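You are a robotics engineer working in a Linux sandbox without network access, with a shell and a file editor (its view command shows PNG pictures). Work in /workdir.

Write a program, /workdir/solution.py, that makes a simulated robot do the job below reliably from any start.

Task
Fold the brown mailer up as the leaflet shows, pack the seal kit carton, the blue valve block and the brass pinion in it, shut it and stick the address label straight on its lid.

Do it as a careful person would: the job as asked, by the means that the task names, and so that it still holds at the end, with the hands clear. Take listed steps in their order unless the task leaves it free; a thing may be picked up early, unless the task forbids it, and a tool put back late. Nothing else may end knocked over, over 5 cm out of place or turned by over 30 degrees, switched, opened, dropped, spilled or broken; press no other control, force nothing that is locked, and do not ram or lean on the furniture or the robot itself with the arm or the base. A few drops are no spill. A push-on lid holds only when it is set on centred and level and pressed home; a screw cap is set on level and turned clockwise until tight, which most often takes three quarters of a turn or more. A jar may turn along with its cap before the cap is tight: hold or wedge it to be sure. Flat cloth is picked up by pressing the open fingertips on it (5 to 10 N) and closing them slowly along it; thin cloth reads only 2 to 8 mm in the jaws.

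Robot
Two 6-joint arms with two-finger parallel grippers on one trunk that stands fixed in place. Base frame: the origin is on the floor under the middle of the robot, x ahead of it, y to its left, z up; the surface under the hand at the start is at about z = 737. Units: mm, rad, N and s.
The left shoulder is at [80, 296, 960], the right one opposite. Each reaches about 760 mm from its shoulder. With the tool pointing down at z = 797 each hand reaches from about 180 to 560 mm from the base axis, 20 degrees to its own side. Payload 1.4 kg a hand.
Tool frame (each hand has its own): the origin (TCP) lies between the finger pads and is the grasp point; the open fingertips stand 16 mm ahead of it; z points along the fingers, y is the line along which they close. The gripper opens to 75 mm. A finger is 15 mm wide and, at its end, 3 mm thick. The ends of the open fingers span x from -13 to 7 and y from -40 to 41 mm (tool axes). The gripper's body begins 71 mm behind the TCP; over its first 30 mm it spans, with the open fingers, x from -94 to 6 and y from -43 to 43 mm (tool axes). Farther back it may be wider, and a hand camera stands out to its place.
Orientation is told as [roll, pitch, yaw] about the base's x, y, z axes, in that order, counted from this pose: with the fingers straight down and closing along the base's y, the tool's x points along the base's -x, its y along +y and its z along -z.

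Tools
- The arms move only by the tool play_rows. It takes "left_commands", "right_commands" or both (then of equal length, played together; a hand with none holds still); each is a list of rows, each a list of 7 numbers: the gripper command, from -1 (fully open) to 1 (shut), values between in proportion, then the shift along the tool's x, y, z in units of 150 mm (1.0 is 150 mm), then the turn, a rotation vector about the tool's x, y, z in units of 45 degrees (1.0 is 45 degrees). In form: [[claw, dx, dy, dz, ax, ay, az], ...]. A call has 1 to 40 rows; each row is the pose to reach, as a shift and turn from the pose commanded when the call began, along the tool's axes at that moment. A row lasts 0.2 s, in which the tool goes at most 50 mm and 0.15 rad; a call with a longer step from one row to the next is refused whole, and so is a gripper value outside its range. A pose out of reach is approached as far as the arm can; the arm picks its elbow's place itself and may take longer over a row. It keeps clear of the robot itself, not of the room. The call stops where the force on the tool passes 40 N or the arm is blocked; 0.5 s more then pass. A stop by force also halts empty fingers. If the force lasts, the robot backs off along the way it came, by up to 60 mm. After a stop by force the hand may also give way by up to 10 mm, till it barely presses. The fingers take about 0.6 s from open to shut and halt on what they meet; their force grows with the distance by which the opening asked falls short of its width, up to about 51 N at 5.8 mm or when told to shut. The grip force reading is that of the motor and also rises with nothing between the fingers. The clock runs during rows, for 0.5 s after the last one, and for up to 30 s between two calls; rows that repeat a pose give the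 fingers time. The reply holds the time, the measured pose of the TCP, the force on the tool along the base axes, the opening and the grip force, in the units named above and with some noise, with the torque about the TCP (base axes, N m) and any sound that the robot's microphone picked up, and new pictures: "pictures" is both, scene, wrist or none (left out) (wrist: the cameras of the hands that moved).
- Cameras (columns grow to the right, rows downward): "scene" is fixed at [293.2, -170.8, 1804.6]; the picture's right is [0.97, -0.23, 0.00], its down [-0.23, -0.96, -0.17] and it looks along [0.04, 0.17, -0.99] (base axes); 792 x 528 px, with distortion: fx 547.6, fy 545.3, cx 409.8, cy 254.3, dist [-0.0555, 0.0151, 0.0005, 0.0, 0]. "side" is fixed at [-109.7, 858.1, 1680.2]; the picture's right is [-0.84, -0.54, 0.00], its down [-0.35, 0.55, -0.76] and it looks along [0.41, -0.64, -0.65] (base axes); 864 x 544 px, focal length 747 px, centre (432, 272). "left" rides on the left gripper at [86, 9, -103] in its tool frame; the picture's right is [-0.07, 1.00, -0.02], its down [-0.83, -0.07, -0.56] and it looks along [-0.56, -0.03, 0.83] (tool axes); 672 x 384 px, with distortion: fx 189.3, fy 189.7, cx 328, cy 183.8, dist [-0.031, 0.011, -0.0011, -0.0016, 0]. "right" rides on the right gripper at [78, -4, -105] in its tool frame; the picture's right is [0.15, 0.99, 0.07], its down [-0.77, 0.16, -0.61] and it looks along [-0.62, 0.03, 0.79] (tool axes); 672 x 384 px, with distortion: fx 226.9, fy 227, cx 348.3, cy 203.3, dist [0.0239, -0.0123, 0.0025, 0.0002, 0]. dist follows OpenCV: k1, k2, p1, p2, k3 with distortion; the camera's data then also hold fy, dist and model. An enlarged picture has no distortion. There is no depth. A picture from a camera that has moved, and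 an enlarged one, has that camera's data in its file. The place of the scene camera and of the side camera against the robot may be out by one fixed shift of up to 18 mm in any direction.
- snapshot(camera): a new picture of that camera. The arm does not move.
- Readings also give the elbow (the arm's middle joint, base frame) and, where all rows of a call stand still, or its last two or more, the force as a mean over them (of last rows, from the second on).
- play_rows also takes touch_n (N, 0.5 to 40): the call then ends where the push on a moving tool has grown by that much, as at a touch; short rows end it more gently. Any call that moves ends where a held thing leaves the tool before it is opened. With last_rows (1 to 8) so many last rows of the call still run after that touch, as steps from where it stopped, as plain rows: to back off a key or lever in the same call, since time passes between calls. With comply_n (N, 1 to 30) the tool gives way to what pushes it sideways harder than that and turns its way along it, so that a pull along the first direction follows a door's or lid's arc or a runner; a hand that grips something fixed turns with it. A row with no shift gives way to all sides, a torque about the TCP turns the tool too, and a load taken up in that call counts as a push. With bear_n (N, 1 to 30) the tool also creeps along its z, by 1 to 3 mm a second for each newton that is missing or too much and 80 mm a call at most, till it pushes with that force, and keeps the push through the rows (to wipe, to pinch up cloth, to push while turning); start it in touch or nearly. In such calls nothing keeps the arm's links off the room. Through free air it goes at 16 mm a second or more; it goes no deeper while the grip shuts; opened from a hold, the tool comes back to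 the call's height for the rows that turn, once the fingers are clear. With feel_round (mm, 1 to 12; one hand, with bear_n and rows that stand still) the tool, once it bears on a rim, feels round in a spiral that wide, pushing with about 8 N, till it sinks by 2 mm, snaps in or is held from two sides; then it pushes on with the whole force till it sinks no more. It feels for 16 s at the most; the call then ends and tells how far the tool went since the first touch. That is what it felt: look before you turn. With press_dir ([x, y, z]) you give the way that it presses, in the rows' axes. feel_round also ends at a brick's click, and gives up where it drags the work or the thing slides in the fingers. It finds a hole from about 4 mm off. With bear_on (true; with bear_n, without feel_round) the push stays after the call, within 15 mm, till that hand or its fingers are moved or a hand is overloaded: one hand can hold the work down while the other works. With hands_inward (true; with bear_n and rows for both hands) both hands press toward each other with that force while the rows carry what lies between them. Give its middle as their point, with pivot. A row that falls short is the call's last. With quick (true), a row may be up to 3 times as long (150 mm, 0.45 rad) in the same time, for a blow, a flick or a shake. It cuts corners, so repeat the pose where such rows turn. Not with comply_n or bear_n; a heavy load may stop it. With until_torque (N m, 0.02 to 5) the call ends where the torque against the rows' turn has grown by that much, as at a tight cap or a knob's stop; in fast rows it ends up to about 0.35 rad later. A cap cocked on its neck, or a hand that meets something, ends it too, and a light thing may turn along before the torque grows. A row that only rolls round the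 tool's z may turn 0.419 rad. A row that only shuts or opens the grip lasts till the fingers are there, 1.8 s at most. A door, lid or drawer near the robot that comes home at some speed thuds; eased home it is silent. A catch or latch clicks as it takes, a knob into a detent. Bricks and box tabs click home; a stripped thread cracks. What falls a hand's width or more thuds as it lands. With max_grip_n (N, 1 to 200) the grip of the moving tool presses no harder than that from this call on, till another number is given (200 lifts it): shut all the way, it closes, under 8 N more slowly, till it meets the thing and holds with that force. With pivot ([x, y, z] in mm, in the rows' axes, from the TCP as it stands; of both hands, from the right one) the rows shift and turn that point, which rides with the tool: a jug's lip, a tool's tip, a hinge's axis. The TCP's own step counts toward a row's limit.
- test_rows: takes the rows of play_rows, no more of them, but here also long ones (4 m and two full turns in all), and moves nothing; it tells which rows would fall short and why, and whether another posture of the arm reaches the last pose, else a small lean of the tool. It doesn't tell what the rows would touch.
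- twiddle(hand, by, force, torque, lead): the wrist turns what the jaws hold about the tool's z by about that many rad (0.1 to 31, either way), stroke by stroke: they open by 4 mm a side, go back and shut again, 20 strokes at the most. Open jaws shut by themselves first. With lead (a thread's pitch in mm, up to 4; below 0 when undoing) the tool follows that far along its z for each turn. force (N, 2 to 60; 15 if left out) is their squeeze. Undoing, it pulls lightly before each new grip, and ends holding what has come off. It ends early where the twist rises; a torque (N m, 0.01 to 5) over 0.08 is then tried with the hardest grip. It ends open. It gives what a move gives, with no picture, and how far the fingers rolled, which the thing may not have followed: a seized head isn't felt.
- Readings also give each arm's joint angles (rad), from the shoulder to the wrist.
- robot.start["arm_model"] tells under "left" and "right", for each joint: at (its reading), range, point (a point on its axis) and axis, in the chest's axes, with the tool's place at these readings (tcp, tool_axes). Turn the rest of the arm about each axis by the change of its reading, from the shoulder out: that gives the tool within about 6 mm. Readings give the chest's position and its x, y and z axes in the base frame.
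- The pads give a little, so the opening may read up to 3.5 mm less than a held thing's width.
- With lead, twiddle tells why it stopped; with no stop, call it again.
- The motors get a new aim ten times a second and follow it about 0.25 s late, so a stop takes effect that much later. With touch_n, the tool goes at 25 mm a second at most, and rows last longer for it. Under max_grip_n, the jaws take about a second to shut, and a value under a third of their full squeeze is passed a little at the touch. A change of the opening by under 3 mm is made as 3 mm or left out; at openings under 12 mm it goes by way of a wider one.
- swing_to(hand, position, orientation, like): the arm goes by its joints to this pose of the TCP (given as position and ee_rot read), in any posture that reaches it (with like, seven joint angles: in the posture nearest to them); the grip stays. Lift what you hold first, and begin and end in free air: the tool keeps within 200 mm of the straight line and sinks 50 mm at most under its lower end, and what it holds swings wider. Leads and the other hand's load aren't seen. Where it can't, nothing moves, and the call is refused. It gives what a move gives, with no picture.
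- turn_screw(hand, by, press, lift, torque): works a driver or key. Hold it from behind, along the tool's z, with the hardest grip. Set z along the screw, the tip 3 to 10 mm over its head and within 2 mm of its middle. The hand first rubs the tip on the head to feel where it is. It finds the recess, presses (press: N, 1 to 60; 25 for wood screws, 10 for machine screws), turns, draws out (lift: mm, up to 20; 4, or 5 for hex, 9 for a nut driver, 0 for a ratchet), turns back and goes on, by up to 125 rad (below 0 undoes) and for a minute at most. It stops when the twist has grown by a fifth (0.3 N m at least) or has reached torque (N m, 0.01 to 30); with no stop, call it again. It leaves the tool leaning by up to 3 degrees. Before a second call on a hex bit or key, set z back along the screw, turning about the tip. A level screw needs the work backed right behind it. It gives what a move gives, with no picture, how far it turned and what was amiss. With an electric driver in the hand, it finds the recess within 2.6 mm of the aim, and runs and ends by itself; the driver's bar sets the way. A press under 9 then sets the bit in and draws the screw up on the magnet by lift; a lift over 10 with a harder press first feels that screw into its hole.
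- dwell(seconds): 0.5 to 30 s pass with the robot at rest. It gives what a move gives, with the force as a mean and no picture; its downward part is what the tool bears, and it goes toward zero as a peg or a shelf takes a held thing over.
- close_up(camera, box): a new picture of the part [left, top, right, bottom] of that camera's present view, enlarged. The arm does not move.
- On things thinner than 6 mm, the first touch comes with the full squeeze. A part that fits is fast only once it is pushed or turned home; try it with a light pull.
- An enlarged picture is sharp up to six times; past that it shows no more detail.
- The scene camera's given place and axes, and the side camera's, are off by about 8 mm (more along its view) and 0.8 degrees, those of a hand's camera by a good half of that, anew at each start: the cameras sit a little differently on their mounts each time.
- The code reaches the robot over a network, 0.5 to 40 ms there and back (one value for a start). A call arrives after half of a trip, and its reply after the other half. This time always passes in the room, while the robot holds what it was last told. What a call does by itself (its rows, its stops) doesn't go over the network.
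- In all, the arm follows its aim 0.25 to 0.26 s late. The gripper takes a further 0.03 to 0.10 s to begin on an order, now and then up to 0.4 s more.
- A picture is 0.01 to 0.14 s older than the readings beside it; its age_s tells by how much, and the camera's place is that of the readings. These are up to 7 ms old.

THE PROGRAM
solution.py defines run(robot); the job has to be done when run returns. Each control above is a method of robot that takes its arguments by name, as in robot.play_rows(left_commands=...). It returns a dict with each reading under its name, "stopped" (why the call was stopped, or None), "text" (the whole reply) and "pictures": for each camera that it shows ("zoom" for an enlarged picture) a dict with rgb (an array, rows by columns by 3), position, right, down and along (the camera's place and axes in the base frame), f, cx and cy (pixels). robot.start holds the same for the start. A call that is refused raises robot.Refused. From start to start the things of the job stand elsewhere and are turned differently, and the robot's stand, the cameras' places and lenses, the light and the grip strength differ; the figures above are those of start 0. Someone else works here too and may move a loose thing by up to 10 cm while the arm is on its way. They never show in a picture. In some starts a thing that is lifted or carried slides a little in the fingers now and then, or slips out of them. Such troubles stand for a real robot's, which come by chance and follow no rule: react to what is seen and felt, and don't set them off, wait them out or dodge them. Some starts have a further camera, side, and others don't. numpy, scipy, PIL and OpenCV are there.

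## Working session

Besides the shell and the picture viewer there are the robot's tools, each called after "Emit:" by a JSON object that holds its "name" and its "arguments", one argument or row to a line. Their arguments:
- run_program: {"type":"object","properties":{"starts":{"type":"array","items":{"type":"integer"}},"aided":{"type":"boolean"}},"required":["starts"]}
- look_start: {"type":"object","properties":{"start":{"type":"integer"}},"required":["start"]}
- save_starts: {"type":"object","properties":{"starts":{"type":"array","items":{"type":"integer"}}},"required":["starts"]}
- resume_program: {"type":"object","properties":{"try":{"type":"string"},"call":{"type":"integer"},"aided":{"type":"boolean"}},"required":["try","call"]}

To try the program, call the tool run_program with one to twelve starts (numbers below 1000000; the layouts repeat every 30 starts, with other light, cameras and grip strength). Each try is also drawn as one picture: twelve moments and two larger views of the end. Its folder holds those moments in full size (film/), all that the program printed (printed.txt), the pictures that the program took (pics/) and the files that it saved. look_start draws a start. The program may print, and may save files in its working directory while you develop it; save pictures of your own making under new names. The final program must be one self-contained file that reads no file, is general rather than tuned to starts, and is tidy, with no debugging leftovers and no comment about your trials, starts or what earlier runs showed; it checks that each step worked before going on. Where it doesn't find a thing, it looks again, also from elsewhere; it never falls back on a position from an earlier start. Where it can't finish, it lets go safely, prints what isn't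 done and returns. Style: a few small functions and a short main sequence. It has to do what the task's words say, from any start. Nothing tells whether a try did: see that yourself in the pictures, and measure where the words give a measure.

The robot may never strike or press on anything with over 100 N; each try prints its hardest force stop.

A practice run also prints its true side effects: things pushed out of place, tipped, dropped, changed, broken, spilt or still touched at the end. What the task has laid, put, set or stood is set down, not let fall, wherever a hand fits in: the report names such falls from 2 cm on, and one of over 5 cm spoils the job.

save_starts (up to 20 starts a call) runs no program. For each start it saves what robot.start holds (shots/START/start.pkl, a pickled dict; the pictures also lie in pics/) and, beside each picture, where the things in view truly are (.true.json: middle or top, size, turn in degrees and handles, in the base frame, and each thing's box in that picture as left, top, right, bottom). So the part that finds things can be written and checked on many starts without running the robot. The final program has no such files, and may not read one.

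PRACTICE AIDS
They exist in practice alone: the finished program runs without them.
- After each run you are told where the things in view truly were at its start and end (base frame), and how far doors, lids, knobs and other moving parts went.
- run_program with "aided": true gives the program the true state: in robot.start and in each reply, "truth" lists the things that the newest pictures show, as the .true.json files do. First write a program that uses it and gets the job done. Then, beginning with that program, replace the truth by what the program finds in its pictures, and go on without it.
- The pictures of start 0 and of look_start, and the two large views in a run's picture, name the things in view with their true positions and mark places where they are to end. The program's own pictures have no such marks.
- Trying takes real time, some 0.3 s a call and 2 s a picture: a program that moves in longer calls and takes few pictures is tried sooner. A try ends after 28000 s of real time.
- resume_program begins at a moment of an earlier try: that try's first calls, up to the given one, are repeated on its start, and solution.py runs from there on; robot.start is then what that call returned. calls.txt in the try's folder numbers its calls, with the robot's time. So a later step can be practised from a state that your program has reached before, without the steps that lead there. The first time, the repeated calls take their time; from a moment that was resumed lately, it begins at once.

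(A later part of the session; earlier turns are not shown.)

Emit:
{"name": "run_program", "arguments": {
  "starts": [234,240,241,242,243,244,245,249,250,251,268,269],
  "aided": true
}}

```text
start 234: the program ran to its end; ended at 968 s after 581 calls; force stops 0; side effects: none; picture: runs/102_start234/film.png
truly, at the start (base frame, mm): brown mailer middle [428.0, 63.0, 742.0], turned -15.0 degrees; seal kit carton middle [248.0, 508.0, 749.0], turned 9.0 degrees; brown mailer inside top [429.0, 66.0, 743.0], turned -15.0 degrees; blue valve block middle [430.0, 522.0, 748.0], turned 170.0 degrees; brass pinion middle [283.0, 397.0, 748.0], turned 88.0 degrees; address label middle [339.0, -269.0, 815.0], turned -96.0 degrees; label feeder middle [374.0, -272.0, 778.0], turned -96.0 degrees; brown mailer front wall middle [401.0, -37.0, 742.0], turned to 0.0 degrees (shut 90.0, open 0.0); brown mailer left front ear middle [271.0, 0.0, 742.0], turned to -0.0 degrees (shut 90.0, open 0.0); brown mailer right front ear middle [532.0, -71.0, 742.0], turned to -0.0 degrees (shut 90.0, open 0.0); brown mailer left lid wing middle [362.0, 293.0, 742.0], turned to 0.0 degrees (shut 90.0, open 0.0)
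truly, at the end (base frame, mm): brown mailer middle [426.0, 16.0, 742.0], turned -84.0 degrees; seal kit carton middle [438.0, -27.0, 752.0], turned 7.0 degrees; brown mailer inside top [430.0, 17.0, 743.0], turned -84.0 degrees; blue valve block middle [425.0, 68.0, 751.0], turned -174.0 degrees; brass pinion middle [418.0, 29.0, 751.0], turned 150.0 degrees; address label middle [427.0, -4.0, 814.0], turned -83.0 degrees
truly, parts that move: brown mailer front wall turns from 90 (shut) to 0 (open) degrees: 0 at the start, 0 to 149.3 on the way, 89.3 at the end; brown mailer left front ear turns from 90 (shut) to 0 (open) degrees: -0 at the start, -38.2 to 157.9 on the way, 89.6 at the end; brown mailer right front ear turns from 90 (shut) to 0 (open) degrees: -0 at the start, -38 to 153.9 on the way, 89.6 at the end; brown mailer left lid wing turns from 90 (shut) to 0 (open) degrees: 0 at the start, 0 to 172 on the way, 103.2 at the end; brown mailer back wall turns from 90 (shut) to 0 (open) degrees: -0 at the start, -0 to 91.1 on the way, 91 at the end; brown mailer lid turns from 90 (shut) to 0 (open) degrees: 0 at the start, -4.1 to 91.1 on the way, 91.1 at the end; brown mailer left back ear turns from 90 (shut) to 0 (open) degrees: 0 at the start, 0 to 156.4 on the way, 89.6 at the end; brown mailer left outer wall turns from 90 (shut) to 0 (open) degrees: 0 at the start, -5 to 90.2 on the way, 89.7 at the end

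start 240: the program ran to its end; ended at 1265 s after 768 calls; force stops 0; side effects: none; picture: runs/102_start240/film.png
truly, at the start (base frame, mm): brown mailer middle [382.0, 16.0, 739.0], turned -96.0 degrees; seal kit carton middle [328.0, 345.0, 746.0], turned 45.0 degrees; brown mailer inside top [386.0, 15.0, 740.0], turned -96.0 degrees; blue valve block middle [480.0, 296.0, 745.0], turned -13.0 degrees; brass pinion middle [250.0, 260.0, 745.0], turned 61.0 degrees; address label middle [371.0, -345.0, 812.0], turned -84.0 degrees; label feeder middle [406.0, -342.0, 775.0], turned -84.0 degrees; brown mailer left front ear middle [296.0, 161.0, 739.0], turned to -0.0 degrees (shut 90.0, open 0.0); brown mailer left wall top middle [403.0, 199.0, 739.0], turned to 0.0 degrees (shut 90.0, open 0.0); brown mailer left inner wall middle [407.0, 238.0, 739.0], turned to 0.0 degrees (shut 90.0, open 0.0); brown mailer left outer wall middle [399.0, 160.0, 739.0], turned to 0.0 degrees (shut 90.0, open 0.0); brown mailer front wall middle [280.0, 27.0, 739.0], turned to 0.0 degrees (shut 90.0, open 0.0); brown mailer left back ear middle [499.0, 138.0, 739.0], turned to 0.0 degrees (shut 90.0, open 0.0); brown mailer right inner wall middle [357.0, -207.0, 739.0], turned to 0.0 degrees (shut 90.0, open 0.0); brown mailer back wall middle [485.0, 4.0, 739.0], turned to -0.0 degrees (shut 90.0, open 0.0); brown mailer right wall top middle [362.0, -168.0, 739.0], turned to 0.0 degrees (shut 90.0, open 0.0)
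truly, at the end (base frame, mm): brown mailer middle [432.0, 21.0, 739.0], turned -85.0 degrees; seal kit carton middle [426.0, -22.0, 749.0], turned 6.0 degrees; brown mailer inside top [436.0, 21.0, 740.0], turned -85.0 degrees; blue valve block middle [420.0, 68.0, 748.0], turned 5.0 degrees; brass pinion middle [425.0, 29.0, 748.0], turned 99.0 degrees; address label middle [433.0, -1.0, 811.0], turned -85.0 degrees
truly, parts that move: brown mailer left front ear turns from 90 (shut) to 0 (open) degrees: -0 at the start, -27.7 to 157.8 on the way, 89.6 at the end; brown mailer left wall top turns from 90 (shut) to 0 (open) degrees: 0 at the start, -1.5 to 99 on the way, 83.3 at the end; brown mailer left inner wall turns from 90 (shut) to 0 (open) degrees: 0 at the start, -0.9 to 102.1 on the way, 96.1 at the end; brown mailer left outer wall turns from 90 (shut) to 0 (open) degrees: 0 at the start, -6.3 to 90.3 on the way, 89.7 at the end; brown mailer front wall turns from 90 (shut) to 0 (open) degrees: 0 at the start, 0 to 146.6 on the way, 89.3 at the end; brown mailer left back ear turns from 90 (shut) to 0 (open) degrees: 0 at the start, 0 to 157.7 on the way, 89.6 at the end; brown mailer right inner wall turns from 90 (shut) to 0 (open) degrees: 0 at the start, -1.1 to 103.9 on the way, 99.5 at the end; brown mailer back wall turns from 90 (shut) to 0 (open) degrees: -0 at the start, -0 to 91.1 on the way, 91 at the end

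start 241: the program ran to its end; ended at 791 s after 490 calls; force stops 0; side effects: none; picture: runs/102_start241/film.png
truly, at the start (base frame, mm): brown mailer middle [401.0, -76.0, 737.0], turned -76.0 degrees; seal kit carton middle [638.0, 225.0, 744.0], turned 157.0 degrees; brown mailer inside top [405.0, -75.0, 739.0], turned -76.0 degrees; blue valve block middle [576.0, 176.0, 744.0], turned -9.0 degrees; brass pinion middle [431.0, 216.0, 744.0], turned -165.0 degrees; address label middle [404.0, -449.0, 811.0], turned -86.0 degrees; brown mailer right front ear middle [335.0, -231.0, 737.0], turned to -0.0 degrees (shut 90.0, open 0.0); brown mailer right outer wall middle [436.0, -217.0, 737.0], turned to -0.0 degrees (shut 90.0, open 0.0); brown mailer front wall middle [302.0, -100.0, 737.0], turned to 0.0 degrees (shut 90.0, open 0.0); brown mailer right wall top middle [445.0, -255.0, 737.0], turned to 0.0 degrees (shut 90.0, open 0.0); brown mailer right inner wall middle [455.0, -294.0, 737.0], turned to 0.0 degrees (shut 90.0, open 0.0); brown mailer right back ear middle [532.0, -183.0, 737.0], turned to 0.0 degrees (shut 90.0, open 0.0); brown mailer back wall middle [502.0, -51.0, 737.0], turned to -0.0 degrees (shut 90.0, open 0.0); brown mailer left front ear middle [270.0, 31.0, 737.0], turned to -0.0 degrees (shut 90.0, open 0.0); brown mailer left outer wall middle [367.0, 65.0, 737.0], turned to 0.0 degrees (shut 90.0, open 0.0); brown mailer left back ear middle [468.0, 79.0, 737.0], turned to 0.0 degrees (shut 90.0, open 0.0)
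truly, at the end (base frame, mm): brown mailer middle [447.0, -3.0, 737.0], turned -74.0 degrees; seal kit carton middle [461.0, -45.0, 747.0], turned -164.0 degrees; brown mailer inside top [451.0, -2.0, 739.0], turned -74.0 degrees; blue valve block middle [435.0, 45.0, 747.0], turned 16.0 degrees; brass pinion middle [444.0, 3.0, 747.0], turned -171.0 degrees; address label middle [453.0, -21.0, 810.0], turned -74.0 degrees
truly, parts that move: brown mailer right front ear turns from 90 (shut) to 0 (open) degrees: -0 at the start, -30.2 to 158.5 on the way, 89.6 at the end; brown mailer right outer wall turns from 90 (shut) to 0 (open) degrees: -0 at the start, -6.9 to 90.2 on the way, 89.7 at the end; brown mailer front wall turns from 90 (shut) to 0 (open) degrees: 0 at the start, 0 to 147.9 on the way, 89.4 at the end; brown mailer right wall top turns from 90 (shut) to 0 (open) degrees: 0 at the start, -1.6 to 99.4 on the way, 80.3 at the end; brown mailer right inner wall turns from 90 (shut) to 0 (open) degrees: 0 at the start, -1.1 to 103.6 on the way, 99 at the end; brown mailer right back ear turns from 90 (shut) to 0 (open) degrees: 0 at the start, 0 to 155.5 on the way, 89.6 at the end; brown mailer back wall turns from 90 (shut) to 0 (open) degrees: -0 at the start, -0.1 to 91.1 on the way, 90.9 at the end; brown mailer left front ear turns from 90 (shut) to 0 (open) degrees: -0 at the start, -29.9 to 157.8 on the way, 89.6 at the end

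start 242: the program ran to its end; ended at 869 s after 514 calls; force stops 0; side effects: none; picture: runs/102_start242/film.png
truly, at the start (base frame, mm): brown mailer middle [339.0, 9.0, 745.0], turned -102.0 degrees; seal kit carton middle [327.0, 343.0, 751.0], turned 134.0 degrees; brown mailer inside top [343.0, 8.0, 746.0], turned -102.0 degrees; blue valve block middle [507.0, 270.0, 752.0], turned -164.0 degrees; brass pinion middle [207.0, 251.0, 752.0], turned 103.0 degrees; address label middle [368.0, -452.0, 818.0], turned -61.0 degrees; brown mailer front wall middle [238.0, 30.0, 745.0], turned to 0.0 degrees (shut 90.0, open 0.0); brown mailer left inner wall middle [384.0, 229.0, 745.0], turned to 0.0 degrees (shut 90.0, open 0.0); brown mailer left wall top middle [376.0, 190.0, 745.0], turned to 0.0 degrees (shut 90.0, open 0.0); brown mailer left outer wall middle [368.0, 151.0, 745.0], turned to 0.0 degrees (shut 90.0, open 0.0); brown mailer right front ear middle [212.0, -103.0, 745.0], turned to -0.0 degrees (shut 90.0, open 0.0); brown mailer left front ear middle [266.0, 162.0, 745.0], turned to -0.0 degrees (shut 90.0, open 0.0); brown mailer right outer wall middle [310.0, -133.0, 745.0], turned to -0.0 degrees (shut 90.0, open 0.0); brown mailer right wall top middle [302.0, -172.0, 745.0], turned to 0.0 degrees (shut 90.0, open 0.0); brown mailer left back ear middle [465.0, 121.0, 745.0], turned to 0.0 degrees (shut 90.0, open 0.0); brown mailer back wall middle [440.0, -11.0, 745.0], turned to -0.0 degrees (shut 90.0, open 0.0)
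truly, at the end (base frame, mm): brown mailer middle [445.0, -5.0, 745.0], turned -80.0 degrees; seal kit carton middle [453.0, -48.0, 754.0], turned -171.0 degrees; brown mailer inside top [449.0, -4.0, 746.0], turned -80.0 degrees; blue valve block middle [435.0, 48.0, 755.0], turned -171.0 degrees; brass pinion middle [438.0, 8.0, 755.0], turned 104.0 degrees; address label middle [449.0, -26.0, 817.0], turned -81.0 degrees
truly, parts that move: brown mailer front wall turns from 90 (shut) to 0 (open) degrees: 0 at the start, 0 to 150 on the way, 89.4 at the end; brown mailer left inner wall turns from 90 (shut) to 0 (open) degrees: 0 at the start, -0.9 to 111.8 on the way, 95.5 at the end; brown mailer left wall top turns from 90 (shut) to 0 (open) degrees: 0 at the start, -1.3 to 86.9 on the way, 83.9 at the end; brown mailer left outer wall turns from 90 (shut) to 0 (open) degrees: 0 at the start, -5.6 to 90.2 on the way, 89.7 at the end; brown mailer right front ear turns from 90 (shut) to 0 (open) degrees: -0 at the start, -40.4 to 157.7 on the way, 89.6 at the end; brown mailer left front ear turns from 90 (shut) to 0 (open) degrees: -0 at the start, -40.5 to 158.1 on the way, 89.6 at the end; brown mailer right outer wall turns from 90 (shut) to 0 (open) degrees: -0 at the start, -6 to 90.3 on the way, 89.7 at the end; brown mailer right wall top turns from 90 (shut) to 0 (open) degrees: 0 at the start, -1.2 to 99.2 on the way, 84.2 at the end

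start 243: the program ran to its end; ended at 740 s after 453 calls; force stops 0; side effects: none; picture: runs/102_start243/film.png
truly, at the start (base frame, mm): brown mailer middle [394.0, -4.0, 733.0], turned -103.0 degrees; seal kit carton middle [384.0, 300.0, 739.0], turned 130.0 degrees; brown mailer inside top [398.0, -4.0, 734.0], turned -103.0 degrees; blue valve block middle [489.0, 300.0, 739.0], turned -113.0 degrees; brass pinion middle [561.0, 246.0, 740.0], turned -145.0 degrees; address label middle [455.0, -440.0, 806.0], turned -91.0 degrees; brown mailer right front ear middle [265.0, -112.0, 733.0], turned to -0.0 degrees (shut 90.0, open 0.0); brown mailer right outer wall middle [362.0, -145.0, 733.0], turned to -0.0 degrees (shut 90.0, open 0.0); brown mailer front wall middle [294.0, 19.0, 733.0], turned to 0.0 degrees (shut 90.0, open 0.0); brown mailer right wall top middle [353.0, -184.0, 733.0], turned to 0.0 degrees (shut 90.0, open 0.0); brown mailer right inner wall middle [344.0, -222.0, 733.0], turned to 0.0 degrees (shut 90.0, open 0.0); brown mailer right back ear middle [463.0, -158.0, 733.0], turned to 0.0 degrees (shut 90.0, open 0.0); brown mailer back wall middle [495.0, -27.0, 733.0], turned to -0.0 degrees (shut 90.0, open 0.0); brown mailer left front ear middle [325.0, 151.0, 733.0], turned to -0.0 degrees (shut 90.0, open 0.0); brown mailer left outer wall middle [427.0, 138.0, 733.0], turned to 0.0 degrees (shut 90.0, open 0.0); brown mailer right lid wing middle [566.0, -171.0, 733.0], turned to 0.0 degrees (shut 90.0, open 0.0)
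truly, at the end (base frame, mm): brown mailer middle [430.0, -26.0, 733.0], turned -88.0 degrees; seal kit carton middle [433.0, -68.0, 742.0], turned -179.0 degrees; brown mailer inside top [434.0, -26.0, 734.0], turned -88.0 degrees; blue valve block middle [430.0, 27.0, 742.0], turned -179.0 degrees; brass pinion middle [423.0, -16.0, 743.0], turned -145.0 degrees; address label middle [432.0, -45.0, 806.0], turned -87.0 degrees
truly, parts that move: brown mailer right front ear turns from 90 (shut) to 0 (open) degrees: -0 at the start, -34.2 to 159.7 on the way, 89.6 at the end; brown mailer right outer wall turns from 90 (shut) to 0 (open) degrees: -0 at the start, -6.8 to 90.3 on the way, 89.7 at the end; brown mailer front wall turns from 90 (shut) to 0 (open) degrees: 0 at the start, 0 to 148.5 on the way, 89.3 at the end; brown mailer right wall top turns from 90 (shut) to 0 (open) degrees: 0 at the start, -1.5 to 99.5 on the way, 83.2 at the end; brown mailer right inner wall turns from 90 (shut) to 0 (open) degrees: 0 at the start, -1 to 107.6 on the way, 96.2 at the end; brown mailer right back ear turns from 90 (shut) to 0 (open) degrees: 0 at the start, 0 to 156.8 on the way, 89.6 at the end; brown mailer back wall turns from 90 (shut) to 0 (open) degrees: -0 at the start, -0.1 to 91.1 on the way, 91 at the end; brown mailer left front ear turns from 90 (shut) to 0 (open) degrees: -0 at the start, -34.3 to 157.1 on the way, 89.6 at the end

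start 244: the program ran to its end; ended at 761 s after 468 calls; force stops 0; side effects: none; picture: runs/102_start244/film.png
truly, at the start (base frame, mm): brown mailer middle [427.0, -113.0, 750.0], turned -112.0 degrees; seal kit carton middle [512.0, 262.0, 757.0], turned 62.0 degrees; brown mailer inside top [430.0, -114.0, 751.0], turned -112.0 degrees; blue valve block middle [604.0, 243.0, 756.0], turned -136.0 degrees; brass pinion middle [399.0, 267.0, 757.0], turned 166.0 degrees; address label middle [542.0, -454.0, 823.0], turned -140.0 degrees; brown mailer right outer wall middle [371.0, -246.0, 750.0], turned to -0.0 degrees (shut 90.0, open 0.0); brown mailer right front ear middle [281.0, -198.0, 750.0], turned to -0.0 degrees (shut 90.0, open 0.0); brown mailer right wall top middle [356.0, -283.0, 750.0], turned to 0.0 degrees (shut 90.0, open 0.0); brown mailer front wall middle [332.0, -73.0, 750.0], turned to 0.0 degrees (shut 90.0, open 0.0); brown mailer right inner wall middle [341.0, -320.0, 750.0], turned to 0.0 degrees (shut 90.0, open 0.0); brown mailer right back ear middle [469.0, -276.0, 750.0], turned to 0.0 degrees (shut 90.0, open 0.0); brown mailer back wall middle [522.0, -152.0, 750.0], turned to -0.0 degrees (shut 90.0, open 0.0); brown mailer left front ear middle [384.0, 51.0, 750.0], turned to -0.0 degrees (shut 90.0, open 0.0); brown mailer right lid wing middle [569.0, -306.0, 750.0], turned to 0.0 degrees (shut 90.0, open 0.0); brown mailer left outer wall middle [482.0, 21.0, 750.0], turned to 0.0 degrees (shut 90.0, open 0.0)
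truly, at the end (base frame, mm): brown mailer middle [414.0, -1.0, 750.0], turned -83.0 degrees; seal kit carton middle [420.0, -44.0, 760.0], turned 7.0 degrees; brown mailer inside top [418.0, 0.0, 751.0], turned -83.0 degrees; blue valve block middle [406.0, 46.0, 759.0], turned -175.0 degrees; brass pinion middle [408.0, 5.0, 760.0], turned 127.0 degrees; address label middle [415.0, -21.0, 822.0], turned -82.0 degrees
truly, parts that move: brown mailer right outer wall turns from 90 (shut) to 0 (open) degrees: -0 at the start, -6.3 to 90.3 on the way, 89.7 at the end; brown mailer right front ear turns from 90 (shut) to 0 (open) degrees: -0 at the start, -40.5 to 156.5 on the way, 89.6 at the end; brown mailer right wall top turns from 90 (shut) to 0 (open) degrees: 0 at the start, -1.3 to 99.2 on the way, 83.7 at the end; brown mailer front wall turns from 90 (shut) to 0 (open) degrees: 0 at the start, 0 to 150 on the way, 89.3 at the end; brown mailer right inner wall turns from 90 (shut) to 0 (open) degrees: 0 at the start, -0.9 to 108.8 on the way, 95.7 at the end; brown mailer right back ear turns from 90 (shut) to 0 (open) degrees: 0 at the start, 0 to 157.1 on the way, 89.6 at the end; brown mailer back wall turns from 90 (shut) to 0 (open) degrees: -0 at the start, -0 to 91.1 on the way, 91 at the end; brown mailer left front ear turns from 90 (shut) to 0 (open) degrees: -0 at the start, -40.4 to 159.7 on the way, 89.6 at the end

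start 245: the program ran to its end; ended at 798 s after 486 calls; force stops 0; side effects: none; picture: runs/102_start245/film.png
truly, at the start (base frame, mm): brown mailer middle [429.0, -20.0, 751.0], turned -115.0 degrees; seal kit carton middle [594.0, 392.0, 758.0], turned 84.0 degrees; brown mailer inside top [432.0, -22.0, 752.0], turned -115.0 degrees; blue valve block middle [403.0, 329.0, 757.0], turned -179.0 degrees; brass pinion middle [458.0, 436.0, 758.0], turned 16.0 degrees; address label middle [471.0, -389.0, 824.0], turned -78.0 degrees; brown mailer left front ear middle [392.0, 145.0, 751.0], turned to -0.0 degrees (shut 90.0, open 0.0); brown mailer left wall top middle [506.0, 148.0, 751.0], turned to 0.0 degrees (shut 90.0, open 0.0); brown mailer left outer wall middle [489.0, 112.0, 751.0], turned to 0.0 degrees (shut 90.0, open 0.0); brown mailer front wall middle [335.0, 23.0, 751.0], turned to 0.0 degrees (shut 90.0, open 0.0); brown mailer left inner wall middle [522.0, 183.0, 751.0], turned to 0.0 degrees (shut 90.0, open 0.0); label feeder middle [506.0, -381.0, 787.0], turned -78.0 degrees; brown mailer right inner wall middle [335.0, -224.0, 751.0], turned to 0.0 degrees (shut 90.0, open 0.0); brown mailer right wall top middle [351.0, -188.0, 751.0], turned to 0.0 degrees (shut 90.0, open 0.0); brown mailer left back ear middle [577.0, 60.0, 751.0], turned to 0.0 degrees (shut 90.0, open 0.0); brown mailer right outer wall middle [368.0, -152.0, 751.0], turned to 0.0 degrees (shut 90.0, open 0.0)
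truly, at the end (base frame, mm): brown mailer middle [427.0, 17.0, 751.0], turned -74.0 degrees; seal kit carton middle [442.0, -24.0, 761.0], turned 16.0 degrees; brown mailer inside top [431.0, 18.0, 752.0], turned -74.0 degrees; blue valve block middle [416.0, 65.0, 760.0], turned -164.0 degrees; brass pinion middle [422.0, 24.0, 761.0], turned -48.0 degrees; address label middle [434.0, -2.0, 824.0], turned -73.0 degrees
truly, parts that move: brown mailer left front ear turns from 90 (shut) to 0 (open) degrees: -0 at the start, -40.6 to 156.6 on the way, 89.6 at the end; brown mailer left wall top turns from 90 (shut) to 0 (open) degrees: 0 at the start, -0.7 to 98.8 on the way, 81.1 at the end; brown mailer left outer wall turns from 90 (shut) to 0 (open) degrees: 0 at the start, -4.7 to 90.3 on the way, 89.7 at the end; brown mailer front wall turns from 90 (shut) to 0 (open) degrees: 0 at the start, 0 to 150 on the way, 89.4 at the end; brown mailer left inner wall turns from 90 (shut) to 0 (open) degrees: 0 at the start, -0.3 to 103.2 on the way, 98.2 at the end; brown mailer right inner wall turns from 90 (shut) to 0 (open) degrees: 0 at the start, -1.1 to 102.8 on the way, 97.4 at the end; brown mailer right wall top turns from 90 (shut) to 0 (open) degrees: 0 at the start, -1.6 to 99.4 on the way, 82 at the end; brown mailer left back ear turns from 90 (shut) to 0 (open) degrees: 0 at the start, 0 to 155.9 on the way, 89.6 at the end

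start 249: the program ran to its end; ended at 603 s after 348 calls; force stops 0; side effects: none; picture: runs/102_start249/film.png
truly, at the start (base frame, mm): brown mailer middle [391.0, 168.0, 736.0], turned -84.0 degrees; seal kit carton middle [582.0, 532.0, 742.0], turned 62.0 degrees; brown mailer inside top [395.0, 168.0, 737.0], turned -84.0 degrees; blue valve block middle [465.0, 682.0, 742.0], turned -157.0 degrees; brass pinion middle [289.0, 579.0, 742.0], turned 176.0 degrees; address label middle [687.0, -192.0, 809.0], turned -45.0 degrees; brown mailer right front ear middle [304.0, 23.0, 736.0], turned to -0.0 degrees (shut 90.0, open 0.0); brown mailer right outer wall middle [406.0, 24.0, 736.0], turned to -0.0 degrees (shut 90.0, open 0.0); brown mailer front wall middle [289.0, 157.0, 736.0], turned to 0.0 degrees (shut 90.0, open 0.0); brown mailer right wall top middle [410.0, -16.0, 736.0], turned to 0.0 degrees (shut 90.0, open 0.0); brown mailer right inner wall middle [414.0, -55.0, 736.0], turned to 0.0 degrees (shut 90.0, open 0.0); brown mailer left inner wall middle [368.0, 391.0, 736.0], turned to 0.0 degrees (shut 90.0, open 0.0); brown mailer left wall top middle [372.0, 352.0, 736.0], turned to 0.0 degrees (shut 90.0, open 0.0); brown mailer left front ear middle [276.0, 292.0, 736.0], turned to -0.0 degrees (shut 90.0, open 0.0); brown mailer left outer wall middle [376.0, 312.0, 736.0], turned to 0.0 degrees (shut 90.0, open 0.0); brown mailer right back ear middle [506.0, 44.0, 736.0], turned to 0.0 degrees (shut 90.0, open 0.0)
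truly, at the end (base frame, mm): brown mailer middle [364.0, 129.0, 736.0], turned -104.0 degrees; seal kit carton middle [582.0, 532.0, 742.0], turned 62.0 degrees; brown mailer inside top [368.0, 128.0, 737.0], turned -104.0 degrees; blue valve block middle [465.0, 682.0, 742.0], turned -157.0 degrees; brass pinion middle [289.0, 579.0, 742.0], turned 176.0 degrees; address label middle [687.0, -192.0, 809.0], turned -45.0 degrees
truly, parts that move: brown mailer right front ear turns from 90 (shut) to 0 (open) degrees: -0 at the start, -1.8 to 158.2 on the way, 86.4 at the end; brown mailer right outer wall turns from 90 (shut) to 0 (open) degrees: -0 at the start, -0 to 15 on the way, 0.7 at the end; brown mailer front wall turns from 90 (shut) to 0 (open) degrees: 0 at the start, 0 to 135.3 on the way, 76.3 at the end; brown mailer right wall top turns from 90 (shut) to 0 (open) degrees: 0 at the start, 0 to 0.1 on the way, 0.1 at the end; brown mailer right inner wall turns from 90 (shut) to 0 (open) degrees: 0 at the start, 0 to 0 on the way, -0 at the end; brown mailer left inner wall turns from 90 (shut) to 0 (open) degrees: 0 at the start, -0.9 to 124.6 on the way, 58.7 at the end; brown mailer left wall top turns from 90 (shut) to 0 (open) degrees: 0 at the start, -1.4 to 66.6 on the way, 28.3 at the end; brown mailer left front ear turns from 90 (shut) to 0 (open) degrees: -0 at the start, -1.1 to 157.5 on the way, 87.3 at the end

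start 250: the program ran to its end; ended at 778 s after 480 calls; force stops 0; side effects: none; picture: runs/102_start250/film.png
truly, at the start (base frame, mm): brown mailer middle [453.0, -72.0, 740.0], turned -48.0 degrees; seal kit carton middle [427.0, 340.0, 747.0], turned -157.0 degrees; brown mailer inside top [456.0, -69.0, 742.0], turned -48.0 degrees; blue valve block middle [569.0, 304.0, 747.0], turned 10.0 degrees; brass pinion middle [317.0, 202.0, 747.0], turned 152.0 degrees; address label middle [619.0, -384.0, 814.0], turned -73.0 degrees; brown mailer front wall middle [377.0, -140.0, 740.0], turned to 0.0 degrees (shut 90.0, open 0.0); brown mailer left front ear middle [288.0, -38.0, 740.0], turned to -0.0 degrees (shut 90.0, open 0.0); brown mailer left outer wall middle [357.0, 37.0, 740.0], turned to 0.0 degrees (shut 90.0, open 0.0); brown mailer left wall top middle [330.0, 66.0, 740.0], turned to 0.0 degrees (shut 90.0, open 0.0); brown mailer right front ear middle [467.0, -240.0, 740.0], turned to -0.0 degrees (shut 90.0, open 0.0); brown mailer left inner wall middle [304.0, 96.0, 740.0], turned to 0.0 degrees (shut 90.0, open 0.0); brown mailer back wall middle [530.0, -3.0, 740.0], turned to -0.0 degrees (shut 90.0, open 0.0); brown mailer left back ear middle [439.0, 97.0, 740.0], turned to 0.0 degrees (shut 90.0, open 0.0); brown mailer right outer wall middle [550.0, -180.0, 740.0], turned to -0.0 degrees (shut 90.0, open 0.0); brown mailer right wall top middle [576.0, -210.0, 740.0], turned to 0.0 degrees (shut 90.0, open 0.0)
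truly, at the end (base frame, mm): brown mailer middle [415.0, 5.0, 740.0], turned -74.0 degrees; seal kit carton middle [426.0, -36.0, 750.0], turned -164.0 degrees; brown mailer inside top [418.0, 6.0, 742.0], turned -74.0 degrees; blue valve block middle [401.0, 51.0, 750.0], turned 14.0 degrees; brass pinion middle [408.0, 9.0, 750.0], turned -154.0 degrees; address label middle [420.0, -14.0, 813.0], turned -74.0 degrees
truly, parts that move: brown mailer front wall turns from 90 (shut) to 0 (open) degrees: 0 at the start, 0 to 150.3 on the way, 89.3 at the end; brown mailer left front ear turns from 90 (shut) to 0 (open) degrees: -0 at the start, -41.6 to 157.9 on the way, 89.6 at the end; brown mailer left outer wall turns from 90 (shut) to 0 (open) degrees: 0 at the start, -5.1 to 90.3 on the way, 89.7 at the end; brown mailer left wall top turns from 90 (shut) to 0 (open) degrees: 0 at the start, -0.9 to 98.2 on the way, 82.6 at the end; brown mailer right front ear turns from 90 (shut) to 0 (open) degrees: -0 at the start, -42.2 to 158 on the way, 89.6 at the end; brown mailer left inner wall turns from 90 (shut) to 0 (open) degrees: 0 at the start, -0.5 to 104.7 on the way, 96.8 at the end; brown mailer back wall turns from 90 (shut) to 0 (open) degrees: -0 at the start, -0 to 91.1 on the way, 91 at the end; brown mailer left back ear turns from 90 (shut) to 0 (open) degrees: 0 at the start, 0 to 157 on the way, 89.6 at the end

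start 251: the program ran to its end; ended at 796 s after 481 calls; force stops 0; side effects: none; picture: runs/102_start251/film.png
truly, at the start (base frame, mm): brown mailer middle [410.0, 33.0, 736.0], turned -107.0 degrees; seal kit carton middle [727.0, 216.0, 743.0], turned 135.0 degrees; brown mailer inside top [414.0, 32.0, 738.0], turned -107.0 degrees; blue valve block middle [365.0, 266.0, 743.0], turned -28.0 degrees; brass pinion middle [548.0, 351.0, 743.0], turned 35.0 degrees; address label middle [557.0, -424.0, 810.0], turned -86.0 degrees; brown mailer right front ear middle [273.0, -66.0, 736.0], turned to -0.0 degrees (shut 90.0, open 0.0); brown mailer left front ear middle [353.0, 192.0, 736.0], turned to -0.0 degrees (shut 90.0, open 0.0); brown mailer right outer wall middle [367.0, -106.0, 736.0], turned to -0.0 degrees (shut 90.0, open 0.0); brown mailer left wall top middle [465.0, 210.0, 736.0], turned to 0.0 degrees (shut 90.0, open 0.0); brown mailer front wall middle [312.0, 63.0, 736.0], turned to 0.0 degrees (shut 90.0, open 0.0); brown mailer left inner wall middle [477.0, 247.0, 736.0], turned to 0.0 degrees (shut 90.0, open 0.0); brown mailer left outer wall middle [453.0, 171.0, 736.0], turned to 0.0 degrees (shut 90.0, open 0.0); brown mailer right wall top middle [355.0, -144.0, 736.0], turned to 0.0 degrees (shut 90.0, open 0.0); brown mailer right inner wall middle [344.0, -181.0, 736.0], turned to 0.0 degrees (shut 90.0, open 0.0); brown mailer right back ear middle [467.0, -126.0, 736.0], turned to 0.0 degrees (shut 90.0, open 0.0)
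truly, at the end (base frame, mm): brown mailer middle [438.0, 0.0, 736.0], turned -83.0 degrees; seal kit carton middle [433.0, -43.0, 746.0], turned -174.0 degrees; brown mailer inside top [442.0, 0.0, 738.0], turned -83.0 degrees; blue valve block middle [436.0, 50.0, 746.0], turned 6.0 degrees; brass pinion middle [423.0, 12.0, 746.0], turned 25.0 degrees; address label middle [442.0, -22.0, 809.0], turned -83.0 degrees
truly, parts that move: brown mailer right front ear turns from 90 (shut) to 0 (open) degrees: -0 at the start, -35.2 to 158.3 on the way, 89.6 at the end; brown mailer left front ear turns from 90 (shut) to 0 (open) degrees: -0 at the start, -35.4 to 158.7 on the way, 89.6 at the end; brown mailer right outer wall turns from 90 (shut) to 0 (open) degrees: -0 at the start, -5.3 to 90.3 on the way, 89.7 at the end; brown mailer left wall top turns from 90 (shut) to 0 (open) degrees: 0 at the start, -1.4 to 99.1 on the way, 82.1 at the end; brown mailer front wall turns from 90 (shut) to 0 (open) degrees: 0 at the start, 0 to 148.7 on the way, 89.3 at the end; brown mailer left inner wall turns from 90 (shut) to 0 (open) degrees: 0 at the start, -0.8 to 102.8 on the way, 97.3 at the end; brown mailer left outer wall turns from 90 (shut) to 0 (open) degrees: 0 at the start, -5.8 to 90.3 on the way, 89.7 at the end; brown mailer right wall top turns from 90 (shut) to 0 (open) degrees: 0 at the start, -0.8 to 99.2 on the way, 79.6 at the end

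start 268: the program ran to its end; ended at 772 s after 469 calls; force stops 0; side effects: none; picture: runs/102_start268/film.png
truly, at the start (base frame, mm): brown mailer middle [322.0, -18.0, 736.0], turned -126.0 degrees; seal kit carton middle [498.0, 336.0, 742.0], turned 21.0 degrees; brown mailer inside top [325.0, -20.0, 737.0], turned -126.0 degrees; blue valve block middle [346.0, 431.0, 743.0], turned -49.0 degrees; brass pinion middle [396.0, 256.0, 742.0], turned 153.0 degrees; address label middle [338.0, -347.0, 809.0], turned -103.0 degrees; brown mailer left front ear middle [318.0, 151.0, 736.0], turned to -0.0 degrees (shut 90.0, open 0.0); brown mailer front wall middle [238.0, 42.0, 736.0], turned to 0.0 degrees (shut 90.0, open 0.0); brown mailer right outer wall middle [237.0, -136.0, 736.0], turned to -0.0 degrees (shut 90.0, open 0.0); brown mailer right front ear middle [160.0, -68.0, 736.0], turned to -0.0 degrees (shut 90.0, open 0.0); brown mailer right wall top middle [214.0, -168.0, 736.0], turned to 0.0 degrees (shut 90.0, open 0.0); brown mailer back wall middle [406.0, -78.0, 736.0], turned to -0.0 degrees (shut 90.0, open 0.0); brown mailer left inner wall middle [452.0, 164.0, 736.0], turned to 0.0 degrees (shut 90.0, open 0.0); brown mailer left wall top middle [430.0, 132.0, 736.0], turned to 0.0 degrees (shut 90.0, open 0.0); brown mailer right back ear middle [326.0, -187.0, 736.0], turned to 0.0 degrees (shut 90.0, open 0.0); brown mailer left outer wall middle [406.0, 100.0, 736.0], turned to 0.0 degrees (shut 90.0, open 0.0)
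truly, at the end (base frame, mm): brown mailer middle [440.0, 8.0, 736.0], turned -82.0 degrees; seal kit carton middle [446.0, -35.0, 745.0], turned 8.0 degrees; brown mailer inside top [444.0, 8.0, 737.0], turned -82.0 degrees; blue valve block middle [434.0, 59.0, 746.0], turned 7.0 degrees; brass pinion middle [431.0, 18.0, 745.0], turned 113.0 degrees; address label middle [441.0, -15.0, 809.0], turned -83.0 degrees
truly, parts that move: brown mailer left front ear turns from 90 (shut) to 0 (open) degrees: -0 at the start, -39.4 to 159.7 on the way, 89.6 at the end; brown mailer front wall turns from 90 (shut) to 0 (open) degrees: 0 at the start, 0 to 149.7 on the way, 89.3 at the end; brown mailer right outer wall turns from 90 (shut) to 0 (open) degrees: -0 at the start, -5.5 to 90.2 on the way, 89.6 at the end; brown mailer right front ear turns from 90 (shut) to 0 (open) degrees: -0 at the start, -39.3 to 156.4 on the way, 89.6 at the end; brown mailer right wall top turns from 90 (shut) to 0 (open) degrees: 0 at the start, -1 to 99.2 on the way, 84.9 at the end; brown mailer back wall turns from 90 (shut) to 0 (open) degrees: -0 at the start, -0 to 91.1 on the way, 91 at the end; brown mailer left inner wall turns from 90 (shut) to 0 (open) degrees: 0 at the start, -1 to 109.9 on the way, 97.5 at the end; brown mailer left wall top turns from 90 (shut) to 0 (open) degrees: 0 at the start, -1.4 to 96.6 on the way, 81.9 at the end

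start 269: the program ran to its end; ended at 803 s after 490 calls; force stops 0; side effects: none; picture: runs/102_start269/film.png
truly, at the start (base frame, mm): brown mailer middle [333.0, -107.0, 744.0], turned -100.0 degrees; seal kit carton middle [384.0, 313.0, 752.0], turned -161.0 degrees; brown mailer inside top [337.0, -108.0, 746.0], turned -100.0 degrees; blue valve block middle [525.0, 216.0, 751.0], turned 70.0 degrees; brass pinion middle [414.0, 174.0, 751.0], turned -143.0 degrees; address label middle [477.0, -460.0, 818.0], turned -129.0 degrees; brown mailer right outer wall middle [308.0, -250.0, 744.0], turned to 0.0 degrees (shut 90.0, open 0.0); brown mailer right back ear middle [410.0, -257.0, 744.0], turned to 0.0 degrees (shut 90.0, open 0.0); brown mailer right wall top middle [301.0, -289.0, 744.0], turned to 0.0 degrees (shut 90.0, open 0.0); brown mailer back wall middle [434.0, -124.0, 744.0], turned to -0.0 degrees (shut 90.0, open 0.0); brown mailer left inner wall middle [371.0, 114.0, 744.0], turned to 0.0 degrees (shut 90.0, open 0.0); brown mailer left wall top middle [364.0, 75.0, 744.0], turned to 0.0 degrees (shut 90.0, open 0.0); brown mailer right front ear middle [209.0, -223.0, 744.0], turned to 0.0 degrees (shut 90.0, open 0.0); brown mailer left outer wall middle [357.0, 36.0, 744.0], turned to 0.0 degrees (shut 90.0, open 0.0); brown mailer left front ear middle [255.0, 43.0, 744.0], turned to -0.0 degrees (shut 90.0, open 0.0); brown mailer right inner wall middle [295.0, -328.0, 744.0], turned to 0.0 degrees (shut 90.0, open 0.0)
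truly, at the end (base frame, mm): brown mailer middle [417.0, -4.0, 744.0], turned -86.0 degrees; seal kit carton middle [420.0, -46.0, 755.0], turned -176.0 degrees; brown mailer inside top [421.0, -3.0, 746.0], turned -86.0 degrees; blue valve block middle [416.0, 46.0, 754.0], turned 4.0 degrees; brass pinion middle [411.0, 9.0, 754.0], turned -144.0 degrees; address label middle [418.0, -22.0, 817.0], turned -86.0 degrees
truly, parts that move: brown mailer right outer wall turns from 90 (shut) to 0 (open) degrees: 0 at the start, -8 to 90.3 on the way, 89.7 at the end; brown mailer right back ear turns from 90 (shut) to 0 (open) degrees: 0 at the start, 0 to 154.9 on the way, 89.6 at the end; brown mailer right wall top turns from 90 (shut) to 0 (open) degrees: 0 at the start, -1.9 to 99.4 on the way, 81.7 at the end; brown mailer back wall turns from 90 (shut) to 0 (open) degrees: -0 at the start, -0 to 91.1 on the way, 91 at the end; brown mailer left inner wall turns from 90 (shut) to 0 (open) degrees: 0 at the start, -0.8 to 108.8 on the way, 98.6 at the end; brown mailer left wall top turns from 90 (shut) to 0 (open) degrees: 0 at the start, -1.3 to 97.6 on the way, 80.7 at the end; brown mailer right front ear turns from 90 (shut) to 0 (open) degrees: 0 at the start, -43.2 to 159.5 on the way, 89.6 at the end; brown mailer left outer wall turns from 90 (shut) to 0 (open) degrees: 0 at the start, -5.9 to 90.3 on the way, 89.7 at the end
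```

```bash
cd /workdir; ./sm 102 200; grep -h '^plan' runs/102_*/log.txt
```

```text
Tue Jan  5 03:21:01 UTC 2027
# runs/102_start234: == end call 576, drags 6, lifts 6, presses 2
VERDICT label [ -1.1 -20. 73.5] 1.0 2 lid [ 1. -0.1 72.5] LIW=97 LLW=103 LWT=82 RIW=99 RLW=103 RWT=80
# runs/102_start240: == end call 760, drags 1, lifts 6, presses 2
RETRY Failed('the carton could not be picked up') carry_out:1662 fetch:1393
RETRY Failed('the carton could not be picked up') carry_out:1662 fetch:1393
VERDICT label [ -0.9 -22. 73.5] 0.0 2 lid [ 0. 0. 71.5] LIW=96 LLW=103 LWT=83 RIW=100 RLW=103 RWT=80
# runs/102_start241: == end call 484, drags 2, lifts 6, presses 2
VERDICT label [ 0.8 -19. 74.5] 0.0 2 lid [ 1. -0.3 72.5] LIW=96 LLW=103 LWT=83 RIW=99 RLW=103 RWT=80
# runs/102_start242: == end call 509, drags 2, lifts 6, presses 2
VERDICT label [ 0.3 -21.4 73.5] -1.0 2 lid [ 0. 0. 72.5] LIW=96 LLW=103 LWT=84 RIW=95 RLW=103 RWT=84
# runs/102_start243: == end call 447, drags 0, lifts 6, presses 2
VERDICT label [ 1.3 -19.1 74.5] 1.0 2 lid [ 0. 0. 71.5] LIW=97 LLW=103 LWT=82 RIW=96 RLW=103 RWT=83
# runs/102_start244: == end call 462, drags 1, lifts 6, presses 2
VERDICT label [ -1.4 -20. 73.5] 1.0 2 lid [ 0. 0. 72.5] LIW=99 LLW=103 LWT=81 RIW=96 RLW=103 RWT=84
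# runs/102_start245: == end call 481, drags 2, lifts 6, presses 2
VERDICT label [ 1.5 -20.2 74.5] 1.0 2 lid [ 0. 0. 72.5] LIW=98 LLW=103 LWT=81 RIW=97 RLW=103 RWT=82
# runs/102_start249: == rollL call 239, drags 2, lifts 8, presses 4
NOTE 3 20 stopped in row 3 (right hand): the held thing left the tool; the commanded pose is now the measured one
NOTE 23 23 stopped in row 23 (left hand): the held thing left the tool; the commanded pose is now the measured one
NOTE 3 5 stopped in row 3 (left hand): the held thing left the tool; the commanded pose is now the measured one
RETRY Failed('the tabs have not clicked home') carry_out:1665 first_side:1227 finish_side:1217
RETRY Failed('the fingers are 0 mm apart on the back ear') carry_out:1665 first_side:1226 raise_back:1147 pinches:725
EXC Failed('the mailer is not to be seen as it should be') carry_out:1659 locate:645
# runs/102_start250: == end call 475, drags 3, lifts 6, presses 2
VERDICT label [ -0.4 -19.6 74.5] 0.0 2 lid [ 0. 0. 72.5] LIW=97 LLW=103 LWT=83 RIW=97 RLW=103 RWT=82
# runs/102_start251: == end call 476, drags 1, lifts 6, presses 2
VERDICT label [ 1.3 -22.3 74.5] 0.0 2 lid [ 1. -0.1 72.5] LIW=97 LLW=103 LWT=82 RIW=100 RLW=103 RWT=80
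# runs/102_start268: == end call 464, drags 1, lifts 6, presses 2
NOTE 23 23 stopped in row 23 (left hand): the held thing left the tool; the commanded pose is now the measured one
VERDICT label [ -2.2 -22.9 74.5] -1.0 2 lid [ 0. 0. 72.5] LIW=98 LLW=103 LWT=82 RIW=94 RLW=103 RWT=85
# runs/102_start269: == end call 485, drags 2, lifts 6, presses 2
VERDICT label [ -0.3 -18. 74.5] 0.0 2 lid [ 1. -0.1 72.5] LIW=99 LLW=103 LWT=81 RIW=98 RLW=103 RWT=82
plan (340,80,-20) 5b 3d (320,80,-5) 5 6 6 6 6c (400,80,15) 8 (410,20,0) 36 36 39 8 13 33
plan (390,80,-5) 10b 13a 13 14 9 11 9a 8 (430,20,0) 38 38 38 9 13 23
plan (390,0,5) 9a 12a 12 13 11 13 13a 17 24 24 25 (430,0,0) 9 (440,0,15) 7 29
plan (350,60,-25) 4b 4d (320,60,-5) 9 4 10 10 10c (430,20,0) 15 39 39 41 9 (450,0,10) 6 21
plan (390,0,-5) 9b 19a 19 20 20 11 11a 12 29 33 36 (420,-20,-5) 8 12 19
plan (390,0,5) 10a 19a 26 26 9 20 12a 19 26 25 27 4 13 27
plan (400,0,-5) 15b 22a 30 30 16 (390,20,0) 17 13a 8 32 32 35 7 (420,20,15) 6 20
plan (380,100,-10) 16b 14a 16 17 9 16 8a (440,0,-5) 26 37 41 39 6 (450,-20,10) 8 18
plan (400,0,0) 6a 23a 36 36 12 13 9a 17 31 31 35 6 (410,0,15) 7 21
plan (390,20,-5) 10b 17a 25 25 20 15 11a 12 29 34 37 (430,0,0) 9 12 23
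plan (370,80,-15) 11b 10d 11 11 11 11 11b (410,80,-5) 10 (440,20,0) 40 44 41 9 11 23
plan (390,20,-5) 10b 15a 15 15 15 12 9a (420,0,0) 16 38 39 39 10 10 25
```

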